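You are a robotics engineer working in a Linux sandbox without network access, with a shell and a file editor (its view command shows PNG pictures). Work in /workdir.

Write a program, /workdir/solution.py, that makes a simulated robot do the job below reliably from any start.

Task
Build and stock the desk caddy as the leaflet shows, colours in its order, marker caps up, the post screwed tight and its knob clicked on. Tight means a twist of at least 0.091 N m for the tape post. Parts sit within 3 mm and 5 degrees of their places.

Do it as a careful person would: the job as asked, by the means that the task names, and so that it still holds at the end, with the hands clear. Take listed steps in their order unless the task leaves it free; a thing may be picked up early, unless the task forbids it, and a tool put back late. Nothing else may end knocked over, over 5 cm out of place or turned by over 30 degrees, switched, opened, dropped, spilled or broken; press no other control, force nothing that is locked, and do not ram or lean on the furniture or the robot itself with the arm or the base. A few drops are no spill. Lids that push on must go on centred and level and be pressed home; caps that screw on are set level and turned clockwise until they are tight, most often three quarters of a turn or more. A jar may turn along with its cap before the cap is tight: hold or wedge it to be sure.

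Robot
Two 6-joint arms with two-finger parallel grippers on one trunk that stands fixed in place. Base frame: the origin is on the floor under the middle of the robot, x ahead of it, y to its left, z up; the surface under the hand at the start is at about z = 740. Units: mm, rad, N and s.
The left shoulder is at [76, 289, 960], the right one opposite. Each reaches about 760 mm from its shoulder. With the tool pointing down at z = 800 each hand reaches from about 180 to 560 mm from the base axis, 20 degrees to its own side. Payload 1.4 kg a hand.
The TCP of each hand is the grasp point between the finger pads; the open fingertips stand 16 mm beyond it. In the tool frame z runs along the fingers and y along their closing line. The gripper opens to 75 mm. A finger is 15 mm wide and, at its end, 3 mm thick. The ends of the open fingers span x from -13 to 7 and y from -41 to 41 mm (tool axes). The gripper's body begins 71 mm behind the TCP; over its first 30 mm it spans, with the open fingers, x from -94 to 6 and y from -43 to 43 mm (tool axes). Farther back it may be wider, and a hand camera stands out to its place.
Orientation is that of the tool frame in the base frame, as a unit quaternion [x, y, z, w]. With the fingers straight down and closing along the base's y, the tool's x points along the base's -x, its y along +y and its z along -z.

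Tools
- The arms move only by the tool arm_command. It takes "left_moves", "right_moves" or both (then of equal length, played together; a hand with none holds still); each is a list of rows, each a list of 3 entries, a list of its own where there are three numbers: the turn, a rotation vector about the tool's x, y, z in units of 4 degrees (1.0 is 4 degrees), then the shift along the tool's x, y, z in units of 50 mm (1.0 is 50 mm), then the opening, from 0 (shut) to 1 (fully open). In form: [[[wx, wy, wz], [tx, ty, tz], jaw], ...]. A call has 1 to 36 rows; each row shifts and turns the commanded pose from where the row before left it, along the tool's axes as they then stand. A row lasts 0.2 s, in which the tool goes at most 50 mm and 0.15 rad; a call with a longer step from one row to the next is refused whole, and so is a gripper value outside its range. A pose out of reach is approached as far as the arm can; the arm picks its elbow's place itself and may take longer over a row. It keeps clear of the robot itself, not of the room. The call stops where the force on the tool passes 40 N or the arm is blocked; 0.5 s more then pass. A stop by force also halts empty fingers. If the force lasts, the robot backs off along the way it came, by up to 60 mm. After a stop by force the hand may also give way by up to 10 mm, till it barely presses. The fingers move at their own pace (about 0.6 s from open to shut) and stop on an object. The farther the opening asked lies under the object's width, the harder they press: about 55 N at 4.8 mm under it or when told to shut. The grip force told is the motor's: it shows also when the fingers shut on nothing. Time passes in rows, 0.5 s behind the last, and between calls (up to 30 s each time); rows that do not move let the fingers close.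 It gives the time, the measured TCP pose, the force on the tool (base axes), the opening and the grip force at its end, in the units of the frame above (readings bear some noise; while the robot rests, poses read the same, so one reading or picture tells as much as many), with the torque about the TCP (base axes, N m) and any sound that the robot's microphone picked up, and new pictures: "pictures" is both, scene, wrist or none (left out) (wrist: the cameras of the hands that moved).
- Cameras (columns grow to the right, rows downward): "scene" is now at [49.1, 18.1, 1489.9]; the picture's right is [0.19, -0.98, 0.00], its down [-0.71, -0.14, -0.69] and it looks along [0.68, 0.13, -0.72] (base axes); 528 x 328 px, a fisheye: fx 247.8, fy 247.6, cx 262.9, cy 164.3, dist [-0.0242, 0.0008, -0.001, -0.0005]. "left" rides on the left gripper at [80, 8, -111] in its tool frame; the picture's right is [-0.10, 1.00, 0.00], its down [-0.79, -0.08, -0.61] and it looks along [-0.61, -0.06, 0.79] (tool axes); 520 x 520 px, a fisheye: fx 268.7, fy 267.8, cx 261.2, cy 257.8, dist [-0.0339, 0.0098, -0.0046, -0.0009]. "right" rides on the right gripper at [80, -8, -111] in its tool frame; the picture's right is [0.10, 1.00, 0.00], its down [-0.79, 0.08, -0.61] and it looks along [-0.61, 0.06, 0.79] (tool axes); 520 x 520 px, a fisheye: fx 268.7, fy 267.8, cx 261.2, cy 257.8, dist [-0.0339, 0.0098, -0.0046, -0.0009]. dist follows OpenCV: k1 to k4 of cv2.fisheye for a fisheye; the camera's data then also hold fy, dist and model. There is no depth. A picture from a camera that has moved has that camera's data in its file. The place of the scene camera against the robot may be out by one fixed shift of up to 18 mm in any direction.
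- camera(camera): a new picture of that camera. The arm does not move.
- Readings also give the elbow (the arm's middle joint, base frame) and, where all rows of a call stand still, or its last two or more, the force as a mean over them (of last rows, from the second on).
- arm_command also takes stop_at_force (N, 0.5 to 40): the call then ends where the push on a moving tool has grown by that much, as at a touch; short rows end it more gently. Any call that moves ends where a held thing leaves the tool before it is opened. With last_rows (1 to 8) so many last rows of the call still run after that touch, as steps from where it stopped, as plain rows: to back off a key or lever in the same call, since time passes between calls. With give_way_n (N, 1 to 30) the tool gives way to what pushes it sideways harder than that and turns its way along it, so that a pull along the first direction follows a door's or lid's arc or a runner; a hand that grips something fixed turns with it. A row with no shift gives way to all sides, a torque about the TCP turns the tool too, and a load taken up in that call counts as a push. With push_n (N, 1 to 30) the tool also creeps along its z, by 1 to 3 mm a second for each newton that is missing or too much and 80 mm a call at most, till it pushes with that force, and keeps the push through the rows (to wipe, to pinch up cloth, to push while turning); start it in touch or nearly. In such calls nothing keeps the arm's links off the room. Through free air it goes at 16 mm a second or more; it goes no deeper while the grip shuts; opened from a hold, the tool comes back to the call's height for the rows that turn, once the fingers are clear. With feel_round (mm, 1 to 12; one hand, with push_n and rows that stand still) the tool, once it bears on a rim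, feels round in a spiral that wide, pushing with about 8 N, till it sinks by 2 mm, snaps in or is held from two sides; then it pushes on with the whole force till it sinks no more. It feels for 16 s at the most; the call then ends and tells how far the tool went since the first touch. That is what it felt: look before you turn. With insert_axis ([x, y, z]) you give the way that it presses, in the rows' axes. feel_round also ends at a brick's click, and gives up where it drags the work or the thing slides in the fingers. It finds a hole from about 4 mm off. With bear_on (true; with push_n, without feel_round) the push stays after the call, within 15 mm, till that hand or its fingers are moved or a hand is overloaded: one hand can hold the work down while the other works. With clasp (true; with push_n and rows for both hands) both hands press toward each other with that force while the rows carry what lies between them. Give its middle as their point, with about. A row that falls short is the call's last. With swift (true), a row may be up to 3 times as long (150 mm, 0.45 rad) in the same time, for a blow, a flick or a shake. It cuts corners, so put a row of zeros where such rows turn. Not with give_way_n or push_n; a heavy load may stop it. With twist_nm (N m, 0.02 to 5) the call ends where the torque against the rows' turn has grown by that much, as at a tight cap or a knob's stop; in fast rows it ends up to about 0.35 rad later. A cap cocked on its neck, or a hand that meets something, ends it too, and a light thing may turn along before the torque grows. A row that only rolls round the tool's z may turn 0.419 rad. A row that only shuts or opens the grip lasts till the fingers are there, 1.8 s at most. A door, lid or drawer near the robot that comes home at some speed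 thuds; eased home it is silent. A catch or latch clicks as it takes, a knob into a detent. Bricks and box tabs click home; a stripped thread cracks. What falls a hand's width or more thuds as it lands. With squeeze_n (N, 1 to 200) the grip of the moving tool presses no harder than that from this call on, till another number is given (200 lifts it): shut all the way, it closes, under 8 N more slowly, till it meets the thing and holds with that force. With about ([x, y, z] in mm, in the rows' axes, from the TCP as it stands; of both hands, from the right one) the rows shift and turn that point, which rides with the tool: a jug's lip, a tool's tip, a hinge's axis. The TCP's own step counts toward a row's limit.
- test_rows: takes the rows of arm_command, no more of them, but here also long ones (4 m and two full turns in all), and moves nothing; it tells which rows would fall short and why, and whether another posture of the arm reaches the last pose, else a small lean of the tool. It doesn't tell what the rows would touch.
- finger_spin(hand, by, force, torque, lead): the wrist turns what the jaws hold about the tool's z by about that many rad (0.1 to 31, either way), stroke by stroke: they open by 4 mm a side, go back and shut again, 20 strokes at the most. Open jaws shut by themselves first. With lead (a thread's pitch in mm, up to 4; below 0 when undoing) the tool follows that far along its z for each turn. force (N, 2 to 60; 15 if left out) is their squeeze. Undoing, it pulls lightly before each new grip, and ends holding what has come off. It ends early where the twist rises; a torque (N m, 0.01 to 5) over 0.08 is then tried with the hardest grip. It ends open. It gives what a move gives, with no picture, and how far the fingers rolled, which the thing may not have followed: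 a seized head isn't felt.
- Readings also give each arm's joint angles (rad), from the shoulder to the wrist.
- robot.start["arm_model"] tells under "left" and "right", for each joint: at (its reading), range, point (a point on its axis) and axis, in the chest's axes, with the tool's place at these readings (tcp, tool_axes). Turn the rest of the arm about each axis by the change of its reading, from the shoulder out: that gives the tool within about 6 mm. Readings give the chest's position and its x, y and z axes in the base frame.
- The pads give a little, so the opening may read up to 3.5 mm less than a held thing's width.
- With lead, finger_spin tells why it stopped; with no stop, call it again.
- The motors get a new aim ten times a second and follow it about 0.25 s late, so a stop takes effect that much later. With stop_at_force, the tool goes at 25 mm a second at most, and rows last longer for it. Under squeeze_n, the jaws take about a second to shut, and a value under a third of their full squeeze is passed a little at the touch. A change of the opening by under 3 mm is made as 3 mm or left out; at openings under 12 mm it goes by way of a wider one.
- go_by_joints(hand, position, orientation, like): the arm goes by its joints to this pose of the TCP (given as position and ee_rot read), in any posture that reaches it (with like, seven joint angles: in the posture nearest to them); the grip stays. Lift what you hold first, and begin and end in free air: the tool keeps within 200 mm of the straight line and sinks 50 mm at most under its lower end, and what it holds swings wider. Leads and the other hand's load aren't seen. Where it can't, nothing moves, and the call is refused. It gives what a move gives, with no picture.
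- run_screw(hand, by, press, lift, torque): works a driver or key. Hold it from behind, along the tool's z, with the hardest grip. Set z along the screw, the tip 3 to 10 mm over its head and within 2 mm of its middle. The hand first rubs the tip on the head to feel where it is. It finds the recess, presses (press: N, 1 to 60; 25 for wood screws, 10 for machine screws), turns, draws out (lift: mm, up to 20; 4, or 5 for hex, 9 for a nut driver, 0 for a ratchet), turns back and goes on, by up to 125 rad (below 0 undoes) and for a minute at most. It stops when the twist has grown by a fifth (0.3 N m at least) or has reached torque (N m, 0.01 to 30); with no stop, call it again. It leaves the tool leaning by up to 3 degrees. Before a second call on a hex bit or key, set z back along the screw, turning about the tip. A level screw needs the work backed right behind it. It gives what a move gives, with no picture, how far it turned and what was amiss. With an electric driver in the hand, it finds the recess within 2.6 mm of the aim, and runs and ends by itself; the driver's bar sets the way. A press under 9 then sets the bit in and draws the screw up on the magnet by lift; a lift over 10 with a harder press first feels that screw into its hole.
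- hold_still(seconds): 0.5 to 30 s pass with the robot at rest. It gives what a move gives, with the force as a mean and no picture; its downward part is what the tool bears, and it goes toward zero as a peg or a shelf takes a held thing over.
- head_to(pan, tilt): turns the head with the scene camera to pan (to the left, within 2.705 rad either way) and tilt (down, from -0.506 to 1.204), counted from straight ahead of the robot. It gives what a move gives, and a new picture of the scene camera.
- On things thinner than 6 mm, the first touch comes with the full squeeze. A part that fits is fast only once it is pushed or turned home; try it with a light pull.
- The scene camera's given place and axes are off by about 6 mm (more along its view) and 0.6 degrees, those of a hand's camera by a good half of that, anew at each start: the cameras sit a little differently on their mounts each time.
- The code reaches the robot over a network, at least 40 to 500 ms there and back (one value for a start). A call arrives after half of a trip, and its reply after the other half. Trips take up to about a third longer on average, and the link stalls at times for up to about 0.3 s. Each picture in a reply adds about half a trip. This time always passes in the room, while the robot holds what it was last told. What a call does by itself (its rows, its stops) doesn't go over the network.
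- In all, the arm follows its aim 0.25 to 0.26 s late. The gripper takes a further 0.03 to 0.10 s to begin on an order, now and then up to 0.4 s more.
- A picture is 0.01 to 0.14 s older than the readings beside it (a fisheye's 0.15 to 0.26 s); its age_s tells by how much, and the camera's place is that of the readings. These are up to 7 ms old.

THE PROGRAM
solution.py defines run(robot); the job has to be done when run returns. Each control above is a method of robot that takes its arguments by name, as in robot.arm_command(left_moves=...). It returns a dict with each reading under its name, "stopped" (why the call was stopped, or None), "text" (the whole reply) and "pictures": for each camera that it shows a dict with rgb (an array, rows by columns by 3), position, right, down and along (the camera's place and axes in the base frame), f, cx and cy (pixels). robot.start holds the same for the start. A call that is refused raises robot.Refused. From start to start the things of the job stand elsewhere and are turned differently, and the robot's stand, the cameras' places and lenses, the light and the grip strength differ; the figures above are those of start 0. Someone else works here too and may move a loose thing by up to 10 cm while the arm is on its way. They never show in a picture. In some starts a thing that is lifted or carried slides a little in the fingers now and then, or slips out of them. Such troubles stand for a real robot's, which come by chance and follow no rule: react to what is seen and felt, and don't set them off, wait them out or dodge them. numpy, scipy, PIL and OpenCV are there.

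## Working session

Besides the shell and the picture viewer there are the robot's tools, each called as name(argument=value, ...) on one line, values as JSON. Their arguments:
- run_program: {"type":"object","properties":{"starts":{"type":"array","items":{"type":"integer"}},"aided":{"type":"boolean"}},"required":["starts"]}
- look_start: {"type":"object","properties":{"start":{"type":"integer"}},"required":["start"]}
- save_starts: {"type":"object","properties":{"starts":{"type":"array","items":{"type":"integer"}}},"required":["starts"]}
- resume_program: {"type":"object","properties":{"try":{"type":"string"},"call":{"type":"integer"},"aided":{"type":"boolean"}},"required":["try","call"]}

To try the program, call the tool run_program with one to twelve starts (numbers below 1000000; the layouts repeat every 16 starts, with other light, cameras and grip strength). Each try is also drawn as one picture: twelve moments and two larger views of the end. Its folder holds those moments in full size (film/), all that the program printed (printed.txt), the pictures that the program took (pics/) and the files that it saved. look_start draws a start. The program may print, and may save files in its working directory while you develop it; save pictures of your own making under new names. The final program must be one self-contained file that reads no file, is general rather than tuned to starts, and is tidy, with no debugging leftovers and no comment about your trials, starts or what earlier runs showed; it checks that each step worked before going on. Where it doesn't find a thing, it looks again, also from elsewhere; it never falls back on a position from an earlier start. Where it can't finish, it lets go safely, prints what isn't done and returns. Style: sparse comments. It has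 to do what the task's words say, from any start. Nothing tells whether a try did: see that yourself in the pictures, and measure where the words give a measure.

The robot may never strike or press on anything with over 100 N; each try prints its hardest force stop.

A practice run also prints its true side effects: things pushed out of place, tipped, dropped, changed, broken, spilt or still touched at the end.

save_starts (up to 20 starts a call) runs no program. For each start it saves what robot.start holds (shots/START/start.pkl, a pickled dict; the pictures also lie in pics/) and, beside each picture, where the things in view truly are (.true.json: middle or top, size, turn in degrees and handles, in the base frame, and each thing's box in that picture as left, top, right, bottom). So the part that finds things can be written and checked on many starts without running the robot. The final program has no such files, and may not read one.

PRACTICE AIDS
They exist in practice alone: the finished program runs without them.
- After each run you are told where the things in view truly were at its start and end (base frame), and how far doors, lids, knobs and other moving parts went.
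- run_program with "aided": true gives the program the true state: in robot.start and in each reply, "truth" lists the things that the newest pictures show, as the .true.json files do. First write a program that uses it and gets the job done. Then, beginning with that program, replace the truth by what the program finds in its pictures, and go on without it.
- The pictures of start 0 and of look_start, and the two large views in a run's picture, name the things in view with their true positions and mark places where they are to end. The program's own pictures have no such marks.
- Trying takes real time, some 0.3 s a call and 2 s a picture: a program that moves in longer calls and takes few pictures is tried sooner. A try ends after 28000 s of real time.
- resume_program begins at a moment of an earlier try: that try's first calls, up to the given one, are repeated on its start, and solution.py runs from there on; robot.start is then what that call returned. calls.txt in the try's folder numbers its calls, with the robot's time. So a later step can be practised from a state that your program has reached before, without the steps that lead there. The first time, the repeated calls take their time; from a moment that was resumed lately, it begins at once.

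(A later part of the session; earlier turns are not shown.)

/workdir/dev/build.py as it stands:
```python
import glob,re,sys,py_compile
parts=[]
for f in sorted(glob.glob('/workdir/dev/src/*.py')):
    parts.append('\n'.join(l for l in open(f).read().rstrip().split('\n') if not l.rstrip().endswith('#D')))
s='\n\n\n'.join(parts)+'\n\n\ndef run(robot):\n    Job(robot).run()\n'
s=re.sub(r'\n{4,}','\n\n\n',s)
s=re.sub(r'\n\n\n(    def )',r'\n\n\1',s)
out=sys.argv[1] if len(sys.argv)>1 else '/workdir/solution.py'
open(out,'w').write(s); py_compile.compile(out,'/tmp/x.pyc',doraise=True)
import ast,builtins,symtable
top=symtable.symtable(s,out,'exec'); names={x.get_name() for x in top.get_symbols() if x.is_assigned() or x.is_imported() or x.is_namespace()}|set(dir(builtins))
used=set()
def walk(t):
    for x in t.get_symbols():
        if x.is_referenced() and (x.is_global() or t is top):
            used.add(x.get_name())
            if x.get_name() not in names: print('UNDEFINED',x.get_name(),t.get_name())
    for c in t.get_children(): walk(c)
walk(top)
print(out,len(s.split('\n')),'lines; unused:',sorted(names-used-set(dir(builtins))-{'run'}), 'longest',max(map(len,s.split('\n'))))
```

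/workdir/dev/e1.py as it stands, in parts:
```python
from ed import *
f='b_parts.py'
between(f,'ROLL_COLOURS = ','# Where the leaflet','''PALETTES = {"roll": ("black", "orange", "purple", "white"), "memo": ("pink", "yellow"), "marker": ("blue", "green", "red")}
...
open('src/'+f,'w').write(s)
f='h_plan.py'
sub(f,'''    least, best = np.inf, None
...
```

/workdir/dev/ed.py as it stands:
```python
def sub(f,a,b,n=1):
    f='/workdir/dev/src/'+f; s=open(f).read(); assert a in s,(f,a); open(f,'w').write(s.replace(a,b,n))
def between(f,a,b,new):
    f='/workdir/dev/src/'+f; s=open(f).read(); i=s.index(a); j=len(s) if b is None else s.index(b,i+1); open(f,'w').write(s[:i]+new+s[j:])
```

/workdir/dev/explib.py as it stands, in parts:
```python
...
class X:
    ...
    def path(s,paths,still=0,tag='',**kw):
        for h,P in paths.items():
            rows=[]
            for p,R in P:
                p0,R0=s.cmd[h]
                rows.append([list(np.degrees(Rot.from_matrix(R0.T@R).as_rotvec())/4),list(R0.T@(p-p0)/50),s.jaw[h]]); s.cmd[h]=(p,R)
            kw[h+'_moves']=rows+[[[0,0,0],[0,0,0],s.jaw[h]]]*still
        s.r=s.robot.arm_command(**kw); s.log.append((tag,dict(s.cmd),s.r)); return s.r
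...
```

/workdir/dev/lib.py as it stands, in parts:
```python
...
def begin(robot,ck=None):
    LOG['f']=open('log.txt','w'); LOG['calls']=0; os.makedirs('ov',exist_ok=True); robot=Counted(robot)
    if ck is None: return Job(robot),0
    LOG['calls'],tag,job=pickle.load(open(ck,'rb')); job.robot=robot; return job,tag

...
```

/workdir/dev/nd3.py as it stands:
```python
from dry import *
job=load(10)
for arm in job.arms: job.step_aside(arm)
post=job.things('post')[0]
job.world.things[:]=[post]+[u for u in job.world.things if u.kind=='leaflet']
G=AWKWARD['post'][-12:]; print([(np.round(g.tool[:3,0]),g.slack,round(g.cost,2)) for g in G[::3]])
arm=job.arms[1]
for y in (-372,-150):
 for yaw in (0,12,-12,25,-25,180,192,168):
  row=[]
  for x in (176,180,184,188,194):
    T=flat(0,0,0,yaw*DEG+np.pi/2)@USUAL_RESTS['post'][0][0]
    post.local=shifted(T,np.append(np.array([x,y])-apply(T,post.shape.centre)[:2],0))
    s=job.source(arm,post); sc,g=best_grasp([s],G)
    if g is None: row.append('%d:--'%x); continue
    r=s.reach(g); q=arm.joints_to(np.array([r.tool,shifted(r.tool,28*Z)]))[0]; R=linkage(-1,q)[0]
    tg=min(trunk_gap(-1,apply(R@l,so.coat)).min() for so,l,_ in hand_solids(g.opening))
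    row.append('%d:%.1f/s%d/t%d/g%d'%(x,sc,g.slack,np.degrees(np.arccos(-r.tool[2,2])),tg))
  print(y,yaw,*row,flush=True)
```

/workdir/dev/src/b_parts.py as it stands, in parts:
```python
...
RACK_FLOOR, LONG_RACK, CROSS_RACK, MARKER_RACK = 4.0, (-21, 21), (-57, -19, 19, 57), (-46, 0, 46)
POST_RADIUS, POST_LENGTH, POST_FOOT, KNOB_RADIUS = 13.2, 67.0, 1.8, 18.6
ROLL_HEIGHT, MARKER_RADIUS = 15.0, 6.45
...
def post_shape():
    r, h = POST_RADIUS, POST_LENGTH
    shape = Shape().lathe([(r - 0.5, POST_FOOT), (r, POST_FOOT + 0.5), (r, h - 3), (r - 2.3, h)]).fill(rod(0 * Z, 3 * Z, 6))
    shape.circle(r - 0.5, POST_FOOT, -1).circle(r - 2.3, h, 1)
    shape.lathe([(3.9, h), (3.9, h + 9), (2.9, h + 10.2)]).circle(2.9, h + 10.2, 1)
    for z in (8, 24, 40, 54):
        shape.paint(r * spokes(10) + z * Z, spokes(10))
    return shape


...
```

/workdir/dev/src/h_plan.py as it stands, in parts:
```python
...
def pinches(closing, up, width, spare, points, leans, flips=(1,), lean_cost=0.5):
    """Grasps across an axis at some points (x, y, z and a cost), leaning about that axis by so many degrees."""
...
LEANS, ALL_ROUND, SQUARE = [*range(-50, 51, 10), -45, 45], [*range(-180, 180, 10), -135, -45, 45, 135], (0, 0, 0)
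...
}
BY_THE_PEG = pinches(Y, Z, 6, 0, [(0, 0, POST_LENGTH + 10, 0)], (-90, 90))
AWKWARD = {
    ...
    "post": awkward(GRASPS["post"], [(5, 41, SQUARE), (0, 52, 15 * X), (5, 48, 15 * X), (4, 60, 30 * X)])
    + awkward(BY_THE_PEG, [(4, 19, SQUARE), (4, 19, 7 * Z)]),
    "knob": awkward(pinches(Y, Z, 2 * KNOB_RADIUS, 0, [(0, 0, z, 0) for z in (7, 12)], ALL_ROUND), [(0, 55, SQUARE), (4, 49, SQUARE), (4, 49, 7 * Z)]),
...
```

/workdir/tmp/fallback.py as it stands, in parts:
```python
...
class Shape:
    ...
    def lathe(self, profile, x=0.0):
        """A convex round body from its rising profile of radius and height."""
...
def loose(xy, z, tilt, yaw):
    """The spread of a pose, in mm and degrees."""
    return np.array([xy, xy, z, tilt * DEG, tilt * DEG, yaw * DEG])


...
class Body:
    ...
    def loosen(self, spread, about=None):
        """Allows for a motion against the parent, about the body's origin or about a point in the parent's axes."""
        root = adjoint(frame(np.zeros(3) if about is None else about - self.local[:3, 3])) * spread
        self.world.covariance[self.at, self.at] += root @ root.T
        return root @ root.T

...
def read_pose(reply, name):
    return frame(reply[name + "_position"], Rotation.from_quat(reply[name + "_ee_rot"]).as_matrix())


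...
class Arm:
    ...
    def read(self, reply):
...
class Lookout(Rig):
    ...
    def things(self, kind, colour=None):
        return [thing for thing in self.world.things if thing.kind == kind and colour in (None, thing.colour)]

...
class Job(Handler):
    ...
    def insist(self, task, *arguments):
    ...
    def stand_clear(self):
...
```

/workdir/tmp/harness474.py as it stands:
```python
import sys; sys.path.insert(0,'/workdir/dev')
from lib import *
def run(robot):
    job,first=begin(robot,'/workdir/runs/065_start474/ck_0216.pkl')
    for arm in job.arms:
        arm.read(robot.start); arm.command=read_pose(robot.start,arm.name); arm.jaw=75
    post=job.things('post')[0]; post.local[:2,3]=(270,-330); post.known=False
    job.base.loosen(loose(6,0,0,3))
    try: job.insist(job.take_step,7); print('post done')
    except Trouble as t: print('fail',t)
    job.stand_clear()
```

```bash
cd /workdir/dev; cat > _e.py <<'EOF'
from ed import *
sub('b_parts.py','POST_RADIUS, POST_LENGTH, POST_FOOT, KNOB_RADIUS = 13.2, 67.0, 1.8, 18.6','POST_RADIUS, POST_LENGTH, POST_FOOT, PEG_RADIUS, KNOB_RADIUS = 13.2, 67.0, 1.8, 3.9, 18.6')
sub('b_parts.py','shape.lathe([(3.9, h), (3.9, h + 9), (2.9, h + 10.2)])','shape.lathe([(PEG_RADIUS, h), (PEG_RADIUS, h + 9), (2.9, h + 10.2)])')
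sub('h_plan.py','BY_THE_PEG = pinches(Y, Z, 6, 0,','BY_THE_PEG = pinches(Y, Z, 2 * PEG_RADIUS, 0,')
sub('h_plan.py','[(4, 19, SQUARE), (4, 19, 7 * Z)]','[(4, 20, SQUARE), (4, 20, 7 * Z)]')
EOF
python _e.py; time python nd3.py
```

```text
[(array([-0.,  0., -1.]), 0.0, np.float64(1.69)), (array([-0.,  0., -1.]), 0.0, np.float64(1.86)), (array([-0.,  0.,  1.]), 0.0, np.float64(1.69)), (array([-0.,  0.,  1.]), 0.0, np.float64(1.86))]
-372 0 176:-1.8/s3/t52/g0 180:-1.2/s0/t38/g2 184:-0.9/s0/t29/g5 188:-0.9/s0/t29/g9 194:-0.9/s0/t29/g15
-372 12 176:-0.9/s0/t29/g4 180:-0.9/s0/t29/g8 184:-0.9/s0/t29/g12 188:-0.9/s0/t29/g16 194:-0.9/s0/t29/g22
-372 -12 176:-- 180:-- 184:-2.1/s3/t53/g0 188:-1.6/s3/t30/g0 194:-0.9/s0/t29/g7
-372 25 176:-0.9/s0/t29/g12 180:-0.9/s0/t29/g16 184:-0.9/s0/t29/g20 188:-0.9/s0/t29/g24 194:-0.9/s0/t29/g30
-372 -25 176:-- 180:-- 184:-- 188:-- 194:-1.7/s3/t45/g0
-372 180 176:-1.8/s3/t52/g0 180:-1.6/s3/t29/g1 184:-1.0/s0/t29/g5 188:-1.0/s0/t29/g9 194:-0.9/s0/t14/g5
-372 192 176:-- 180:-- 184:-2.2/s3/t59/g0 188:-1.6/s3/t29/g0 194:-1.1/s0/t37/g7
-372 168 176:-1.0/s0/t29/g4 180:-1.0/s0/t29/g8 184:-1.0/s0/t29/g12 188:-0.9/s0/t14/g6 194:-0.9/s0/t14/g12
-150 0 176:-1.8/s3/t52/g0 180:-1.3/s0/t38/g2 184:-1.3/s0/t29/g5 188:-1.2/s0/t29/g9 194:-1.2/s0/t29/g15
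-150 12 176:-0.9/s0/t29/g4 180:-0.9/s0/t29/g8 184:-0.9/s0/t29/g12 188:-0.9/s0/t29/g16 194:-0.9/s0/t29/g22
-150 -12 176:-- 180:-- 184:-2.1/s3/t59/g0 188:-1.6/s3/t30/g0 194:-1.6/s3/t30/g6
-150 25 176:-0.9/s0/t29/g12 180:-0.9/s0/t29/g16 184:-0.9/s0/t29/g20 188:-0.9/s0/t29/g24 194:-0.9/s0/t29/g30
-150 -25 176:-- 180:-- 184:-- 188:-- 194:-1.7/s3/t59/g0
-150 180 176:-2.2/s3/t52/g0 180:-1.1/s0/t37/g2 184:-1.0/s0/t29/g5 188:-1.0/s0/t29/g9 194:-0.9/s0/t14/g5
-150 192 176:-- 180:-- 184:-2.6/s3/t52/g0 188:-1.8/s3/t44/g2 194:-1.1/s0/t37/g7
-150 168 176:-1.0/s0/t29/g4 180:-1.0/s0/t29/g8 184:-1.0/s0/t29/g12 188:-0.9/s0/t14/g6 194:-0.9/s0/t14/g12
real	0m18.333s
user	0m17.993s
sys	0m0.191s
```

```bash
cd /workdir; cat > solution.py <<'EOF'
import sys; sys.path.insert(0,'/workdir/dev')
from lib import *
import lib
lib.ATTEMPTS=4
def run(robot):
    job,first=begin(robot,'/workdir/runs/065_start474/ck_0216.pkl')
    for arm in job.arms:
        arm.read(robot.start); arm.command=read_pose(robot.start,arm.name); arm.jaw=75
    post=job.things('post')[0]; post.local[:2,3]=(270,-330); post.known=False
    job.base.loosen(loose(6,0,0,3))
    try: job.insist(job.take_step,7); print('post done')
    except Trouble as t: print('fail',t)
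    job.stand_clear()
EOF
cp solution.py tmp/harness474.py
```

```text
(no output)
```

resume_program(try="063_start474", call=264)

```text
start 474: the program ran to its end; ended at 1342 s after 308 calls; force stops 0; side effects: none; picture: runs/067_start474/film.png
truly, at the start (base frame, mm): caddy base middle [437.0, 44.0, 753.0], turned 84.0 degrees; long caddy wall middle [268.0, 89.0, 772.0], turned -97.0 degrees; long caddy wall middle [310.0, 83.0, 772.0], turned -97.0 degrees; caddy cross wall middle [461.0, 385.0, 777.0], turned 4.0 degrees; caddy cross wall middle [464.0, 347.0, 777.0], turned 4.0 degrees; caddy cross wall middle [466.0, 309.0, 777.0], turned 4.0 degrees; caddy cross wall middle [468.0, 271.0, 777.0], turned 4.0 degrees; marker plate middle [254.0, 288.0, 748.0], turned 47.0 degrees; red felt marker middle [426.0, -322.0, 805.0], turned -90.0 degrees; blue felt marker middle [425.0, -230.0, 805.0], turned -90.0 degrees; green felt marker middle [426.0, -276.0, 805.0], turned -90.0 degrees; yellow memo block middle [191.0, 102.0, 779.0], turned 175.0 degrees; pink memo block middle [295.0, 414.0, 779.0], turned -31.0 degrees; purple tape roll middle [341.0, -228.0, 747.0], turned 69.0 degrees; orange tape roll middle [328.0, -92.0, 747.0], turned 122.0 degrees; black tape roll middle [509.0, -352.0, 747.0], turned 114.0 degrees
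truly, at the end (base frame, mm): caddy base middle [435.0, 44.0, 753.0], turned 84.0 degrees; long caddy wall middle [456.0, 5.0, 775.0], turned 84.0 degrees; long caddy wall middle [406.0, 10.0, 775.0], turned 84.0 degrees; caddy cross wall middle [439.0, 88.0, 787.0], turned -6.0 degrees; caddy cross wall middle [429.0, -16.0, 787.0], turned -6.0 degrees; caddy cross wall middle [426.0, -45.0, 787.0], turned -6.0 degrees; caddy cross wall middle [423.0, -74.0, 787.0], turned -6.0 degrees; marker plate middle [434.0, 36.0, 806.0], turned -96.0 degrees; red felt marker middle [426.0, -322.0, 805.0], turned -90.0 degrees; blue felt marker middle [425.0, -230.0, 805.0], turned -90.0 degrees; green felt marker middle [426.0, -276.0, 805.0], turned -90.0 degrees; yellow memo block middle [191.0, 102.0, 779.0], turned 175.0 degrees; pink memo block middle [295.0, 414.0, 779.0], turned -31.0 degrees; purple tape roll middle [341.0, -228.0, 747.0], turned 69.0 degrees; orange tape roll middle [328.0, -92.0, 747.0], turned 122.0 degrees; black tape roll middle [509.0, -352.0, 747.0], turned 114.0 degrees
post done
```

```bash
cd /workdir; cat runs/067_start474/log.txt | cut -c1-220
```

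```text
[220]     miss knob <e0.37 c0.18 s0.96 n129 NO> 1 far 280.00
[233] find again post (0.5) (0.0 -1.0 -0.0 193.5 0.0 -0.0 1.0 -394.0 -1.0 -0.0 0.0 753.2)
[233] ends post 29.52 4.19
[233] plan post right 0.40 lean 90.00 (-11.0 0.0 77.0) (242.7 -292.7 753.2) 
[237]   sight post <e0.65 c0.11 s0.96 n111>
[239]   sight post <e0.71 c0.06 s0.89 n102>
[240]    settle (-3.1 -0.6 -0.0)
[241]    settle (2.0 0.8 0.8)
[242]    settle (-2.4 -0.1 -0.9)
[242]   at grasp (0.1 1.6 2.0 -0.5 -0.0 0.0)
[243]   width 6.70 grip 52.40
[245]   held <e0.62 c0.14 s0.85 n99> width 6.70 (-0.0 0.2 -2.8 0.0 -3.3 -0.3)
[249]   approach <e0.76 c0.87 s0.87 n99> (-1.2 -1.2 13.7 1.7 2.2 0.9) grip (-0.9 0.6 -1.2 -0.0 -0.4 -0.5)
[251]   approach <e0.77 c0.86 s0.86 n100> (0.6 -1.7 0.2 0.1 0.1 -0.1) grip (-1.0 0.6 -1.1 -0.1 -0.3 -0.4)
[252]   ready (0.8 -0.5 0.9 0.1 0.1 -0.2)
[253]   stage -3.50 (-0.3 0.1 -2.2) (-3.0 0.1 5.9)
[253]   down (-0.3 0.1 -2.2 0.0 -0.2 0.0) force (-3.0 0.1 5.9)
[254]   relaxed (-0.2 -0.1 -1.8 0.0 -0.2 0.1) force (-0.6 -0.7 0.0)
[257]   sight post <e0.50 c0.92 s0.96 n109>
[257]   released (1.0 3.5 -0.8 1.0 -0.3 0.0)
[257] plan post right 1.64 lean 60.00 (-6.1 0.0 55.5) None 
[260]   sight post <e0.50 c0.73 s0.98 n111>
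[262]   sight post <e0.54 c0.81 s0.98 n114>
[263]    settle (-0.6 -0.4 0.2)
[263]   at grasp (0.2 -0.7 -0.1 -0.1 0.3 0.0)
[264]   width 25.60 grip 52.10
[266]   held <e0.75 c0.80 s0.80 n91> width 25.60 (-0.1 0.3 1.3 -0.3 1.6 0.5)
[270]   sight base <e0.91 c0.57 s0.12 n92>
[270]   approach <e0.84 c0.00 s0.50 n58> (-2.7 -0.6 12.5 0.2 0.7 0.3) grip (0.7 0.1 0.4 -0.2 2.2 0.4)
[272]   sight base <e0.81 c0.46 s0.15 n112>
[272]   approach <e0.86 c0.50 s0.33 n38> (-4.0 -1.0 -2.6 0.1 0.6 -0.3) grip (1.0 0.1 0.1 -0.2 2.0 0.3)
[273]   ready (-1.1 -0.5 -0.6 -0.0 0.0 -0.2)
[274]   entry 10.00 (-0.7 0.8 2.0) (-0.7 -0.9 2.4)
[275]   stage -3.50 (-0.1 0.4 -2.7) (-2.7 -2.2 2.6)
[275]   down (-0.1 0.4 -2.7 0.1 -0.0 -0.0) force (-2.7 -2.2 2.6)
[276]   seen (1.2 -0.2 -2.3 0.2 -0.1 -0.1) force (-1.4 -3.0 2.1)
[277]   relaxed (1.4 0.0 -1.8 0.1 -0.1 0.1) force (1.5 2.2 -0.8)
[280]   sight post <e0.88 c0.00 s0.50 n66>
[280]   released (-0.4 0.3 -2.5 0.6 0.9 0.0)
[280] arc left lean 0.00 22
[285]   sight base <e0.78 c0.63 s0.44 n330>
[287]    settle (1.0 0.6 1.0)
[288]    settle (0.7 -0.3 0.6)
[289]   width 25.60 grip 52.10
[297]   twists (4.0 9.0 8.0 7.0 6.0 9.0 5.0) aside (0.1 -0.4 0.0) force (6.1 -1.9 3.0)
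[301]   sight base <e0.88 c0.70 s0.39 n287>
[301]   post (105.9 0.1 13.3) base (440.1 41.7 739.4) dragged 0.00 screwed 105.00
[303]    settle (-0.5 -0.8 -0.4)
[304]   width 25.60 grip 52.00
[312]   twists (5.0 7.0 8.0 5.0 7.0 5.0 11.0) aside (0.5 0.1 0.0) force (4.5 -1.1 2.3)
[316]   sight base <e0.80 c0.59 s0.38 n284>
[316]   post (105.9 0.0 13.0) base (440.0 41.5 739.3) dragged 0.05 screwed 210.00
[318]    settle (-0.9 0.2 -0.2)
[319]   width 25.60 grip 51.80
[327]   twists (6.0 8.0 6.0 7.0 5.0 9.0 5.0) aside (0.4 0.3 0.0) force (5.3 -0.9 2.4)
[331]   sight base <e0.81 c0.69 s0.38 n283>
[331]   post (106.0 -0.0 12.8) base (440.0 41.6 739.2) dragged -0.03 screwed 315.00
[333]    settle (-0.3 0.1 -0.4)
[334]   width 25.60 grip 51.90
[342]   twists (9.0 3.0 8.0 6.0 6.0 5.0 10.0) aside (-0.1 -0.3 0.0) force (8.2 -3.9 3.0)
[346]   sight base <e0.89 c0.65 s0.39 n287>
[346]   post (106.0 -0.1 12.5) base (439.8 42.0 739.1) dragged -0.06 screwed 420.00
[348]    settle (-0.0 -0.1 -0.1)
[349]   width 25.60 grip 52.20
[357]   twists (11.0 10.0 6.0 5.0 7.0 8.0 4.0) aside (0.0 -0.5 0.0) force (5.6 -3.1 2.9)
[361]   sight base <e0.89 c0.63 s0.38 n283>
[361]   post (106.0 -0.2 12.3) base (439.5 42.1 739.1) dragged -0.03 screwed 525.00
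[363]    settle (-0.2 -0.5 0.0)
[364]   width 25.30 grip 52.00
[372]   twists (2.0 9.0 8.0 11.0 8.0 7.0 5.0) aside (0.1 -1.1 0.0) force (6.2 -2.3 2.2)
[376]   sight base <e0.83 c0.66 s0.39 n290>
[376]   post (105.9 -0.2 12.1) base (439.5 41.9 739.0) dragged 0.02 screwed 630.00
[378]    settle (0.3 -0.3 0.7)
[379]   width 25.60 grip 52.40
[401]   twists (11.0 5.0 5.0 9.0 10.0 1.0 7.0 7.0 6.0 2.0 9.0 5.0 4.0 8.0 7.0 6.0 8.0 6.0 7.0 1.0 6.0) aside (-0.9 -0.4 0.0) force (3.1 -2.1 11.5)
[405]   sight base <e0.87 c0.69 s0.39 n286>
[405]   post (105.8 -0.2 11.8) base (439.2 41.9 739.0) dragged -0.10 screwed 735.00
[407]    settle (0.3 0.5 1.4)
[408]   width 25.60 grip 52.40
[430]   twists (9.0 4.0 3.0 11.0 7.0 7.0 9.0 5.0 10.0 4.0 7.0 8.0 5.0 10.0 3.0 7.0 5.0 5.0 5.0 6.0 8.0) aside (-1.0 -0.3 0.0) force (3.1 -1.3 11.9)
[434]   sight base <e0.83 c0.69 s0.39 n287>
[434]   post (105.8 -0.2 11.6) base (438.5 42.3 738.9) dragged -0.25 screwed 840.00
[436]    settle (-0.9 0.1 -0.7)
[437]   width 25.60 grip 52.10
[459]   twists (7.0 8.0 3.0 7.0 5.0 2.0 6.0 8.0 8.0 8.0 6.0 10.0 7.0 10.0 5.0 6.0 4.0 8.0 5.0 7.0 9.0) aside (-1.2 0.0 0.0) force (3.1 -1.6 11.6)
[463]   sight base <e0.86 c0.70 s0.39 n287>
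[463]   post (105.8 -0.2 11.3) base (437.9 42.7 738.9) dragged -0.02 screwed 945.00
[465]    settle (-0.0 -0.5 1.2)
[466]   width 25.60 grip 51.80
[488]   twists (5.0 4.0 6.0 6.0 4.0 5.0 10.0 5.0 7.0 5.0 7.0 2.0 8.0 5.0 8.0 8.0 8.0 8.0 -5.0 3.0 7.0) aside (-1.2 -0.4 0.0) force (-1.0 -0.2 12.1)
[492]   sight base <e0.87 c0.62 s0.39 n287>
[492]   post (105.8 -0.2 10.9) base (437.6 42.4 738.9) dragged -0.07 screwed 1050.00
[494]    settle (-1.4 0.2 0.7)
[495]    settle (2.4 -0.7 -0.2)
[496]    settle (-3.5 0.6 -2.5)
[497]    settle (-0.3 -0.3 -0.3)
[498]   width 25.60 grip 52.00
[506]   twists (9.0 8.0 11.0 14.0 16.0 24.0 36.0) aside (-0.8 -0.6 0.0) force (0.8 -0.6 11.2)
[510]   sight base <e0.87 c0.67 s0.38 n285>
[510]   post (105.8 -0.2 11.0) base (437.5 42.4 738.8) dragged -0.04 screwed 1085.00
[512]    settle (0.0 -1.0 0.1)
[513]   width 25.60 grip 51.90
[515]   twists (45.0) aside (-0.7 -0.9 0.0) force (-1.9 0.0 12.7)
[519]   sight base <e0.87 c0.57 s0.38 n284>
[519]   post (105.8 -0.2 11.0) base (437.6 41.9 738.8) dragged 0.24 screwed 1090.00
```

View /workdir/runs/067_start474/film.png

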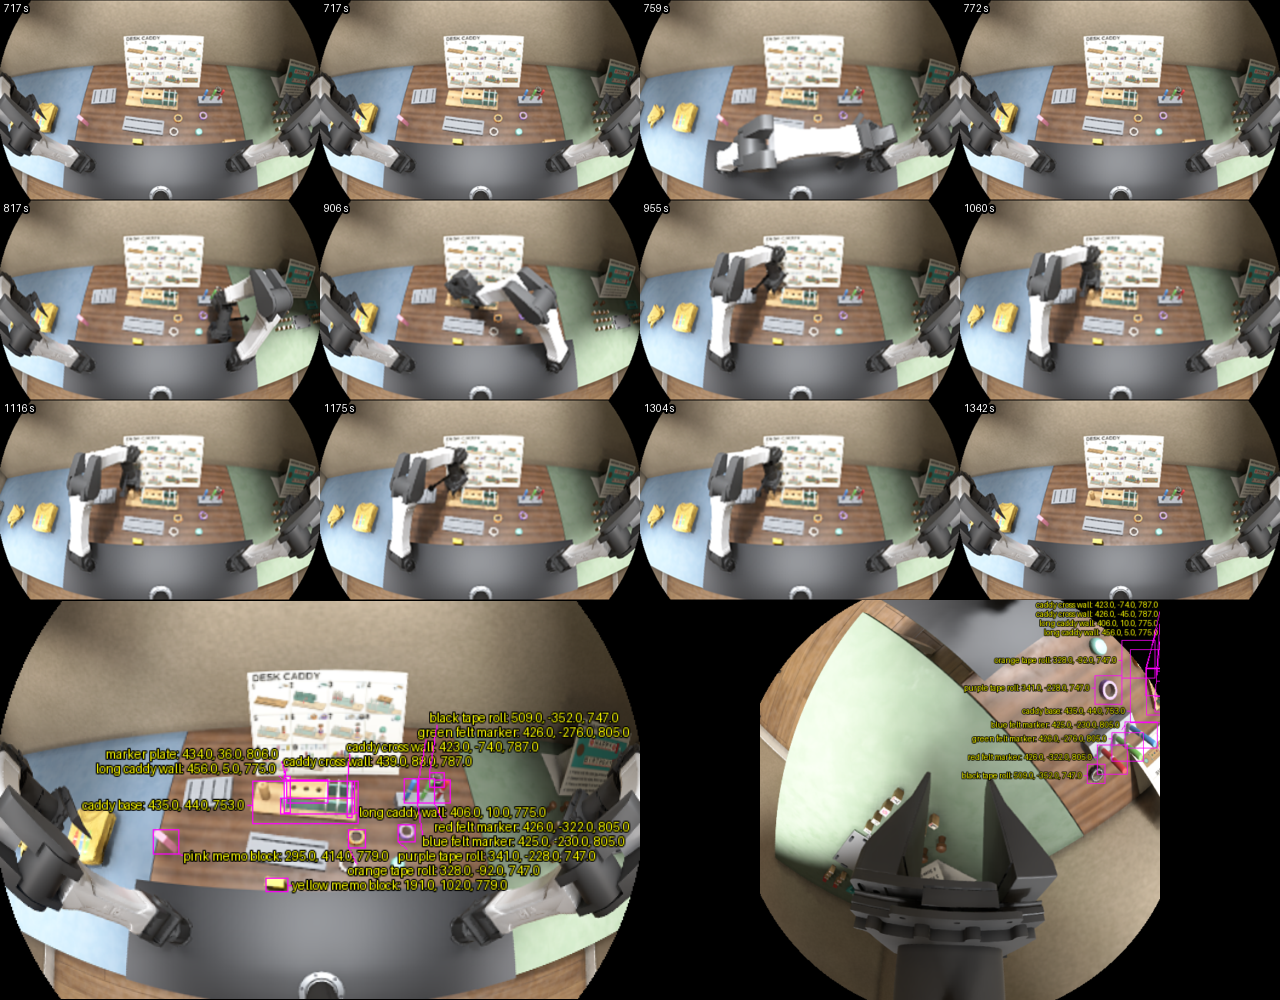

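```bash
cd /workdir; python dev/build.py; cp solution.py dev/old/solution_068.py; cp -r dev/src dev/old/src_068; md5sum solution.py; diff solution.py dev/old/solution_063.py; grep -n "#D\|note(\|open(\|pickle\|import" solution.py
```

```text
UNDEFINED self top
/workdir/solution.py 2601 lines; unused: [] longest 161
2f2f07b420eb367003b71d00224f64fa  solution.py
282c282
< POST_RADIUS, POST_LENGTH, POST_FOOT, PEG_RADIUS, KNOB_RADIUS = 13.2, 67.0, 1.8, 3.9, 18.6
---
> POST_RADIUS, POST_LENGTH, POST_FOOT, KNOB_RADIUS = 13.2, 67.0, 1.8, 18.6
355c355
<     shape.lathe([(PEG_RADIUS, h), (PEG_RADIUS, h + 9), (2.9, h + 10.2)]).circle(2.9, h + 10.2, 1)
---
>     shape.lathe([(3.9, h), (3.9, h + 9), (2.9, h + 10.2)]).circle(2.9, h + 10.2, 1)
1401d1400
< BY_THE_PEG = pinches(Y, Z, 2 * PEG_RADIUS, 0, [(0, 0, POST_LENGTH + 10, 0)], (-90, 90))
1409,1410c1408
<     "post": awkward(GRASPS["post"], [(5, 41, SQUARE), (0, 52, 15 * X), (5, 48, 15 * X), (4, 60, 30 * X)])
<     + awkward(BY_THE_PEG, [(4, 20, SQUARE), (4, 20, 7 * Z)]),
---
>     "post": awkward(GRASPS["post"], [(5, 41, SQUARE), (0, 52, 15 * X), (5, 48, 15 * X), (4, 60, 30 * X)]),
2234,2238c2232
<         tool = thing.pose() @ before_shutting(grasp)
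<         gap = arm.pose()[:3, 3] - tool[:3, 3]
<         if norm(np.cross(gap, away)) > (grasp.opening - grasp.width) / 4:
<             self.line(arm, shifted(tool, gap @ away * away), 8)
<         self.line(arm, shifted(tool, 12 * away), 8)
---
>         self.line(arm, shifted(thing.pose() @ before_shutting(grasp), 12 * away), 8)
2:from collections import namedtuple
3:from contextlib import suppress
4:from copy import copy
5:from functools import cache, cached_property
6:from itertools import permutations, product
8:import cv2
9:import numpy as np
10:from scipy.linalg import block_diag
11:from scipy.spatial import ConvexHull, cKDTree
12:from scipy.spatial.transform import Rotation
```

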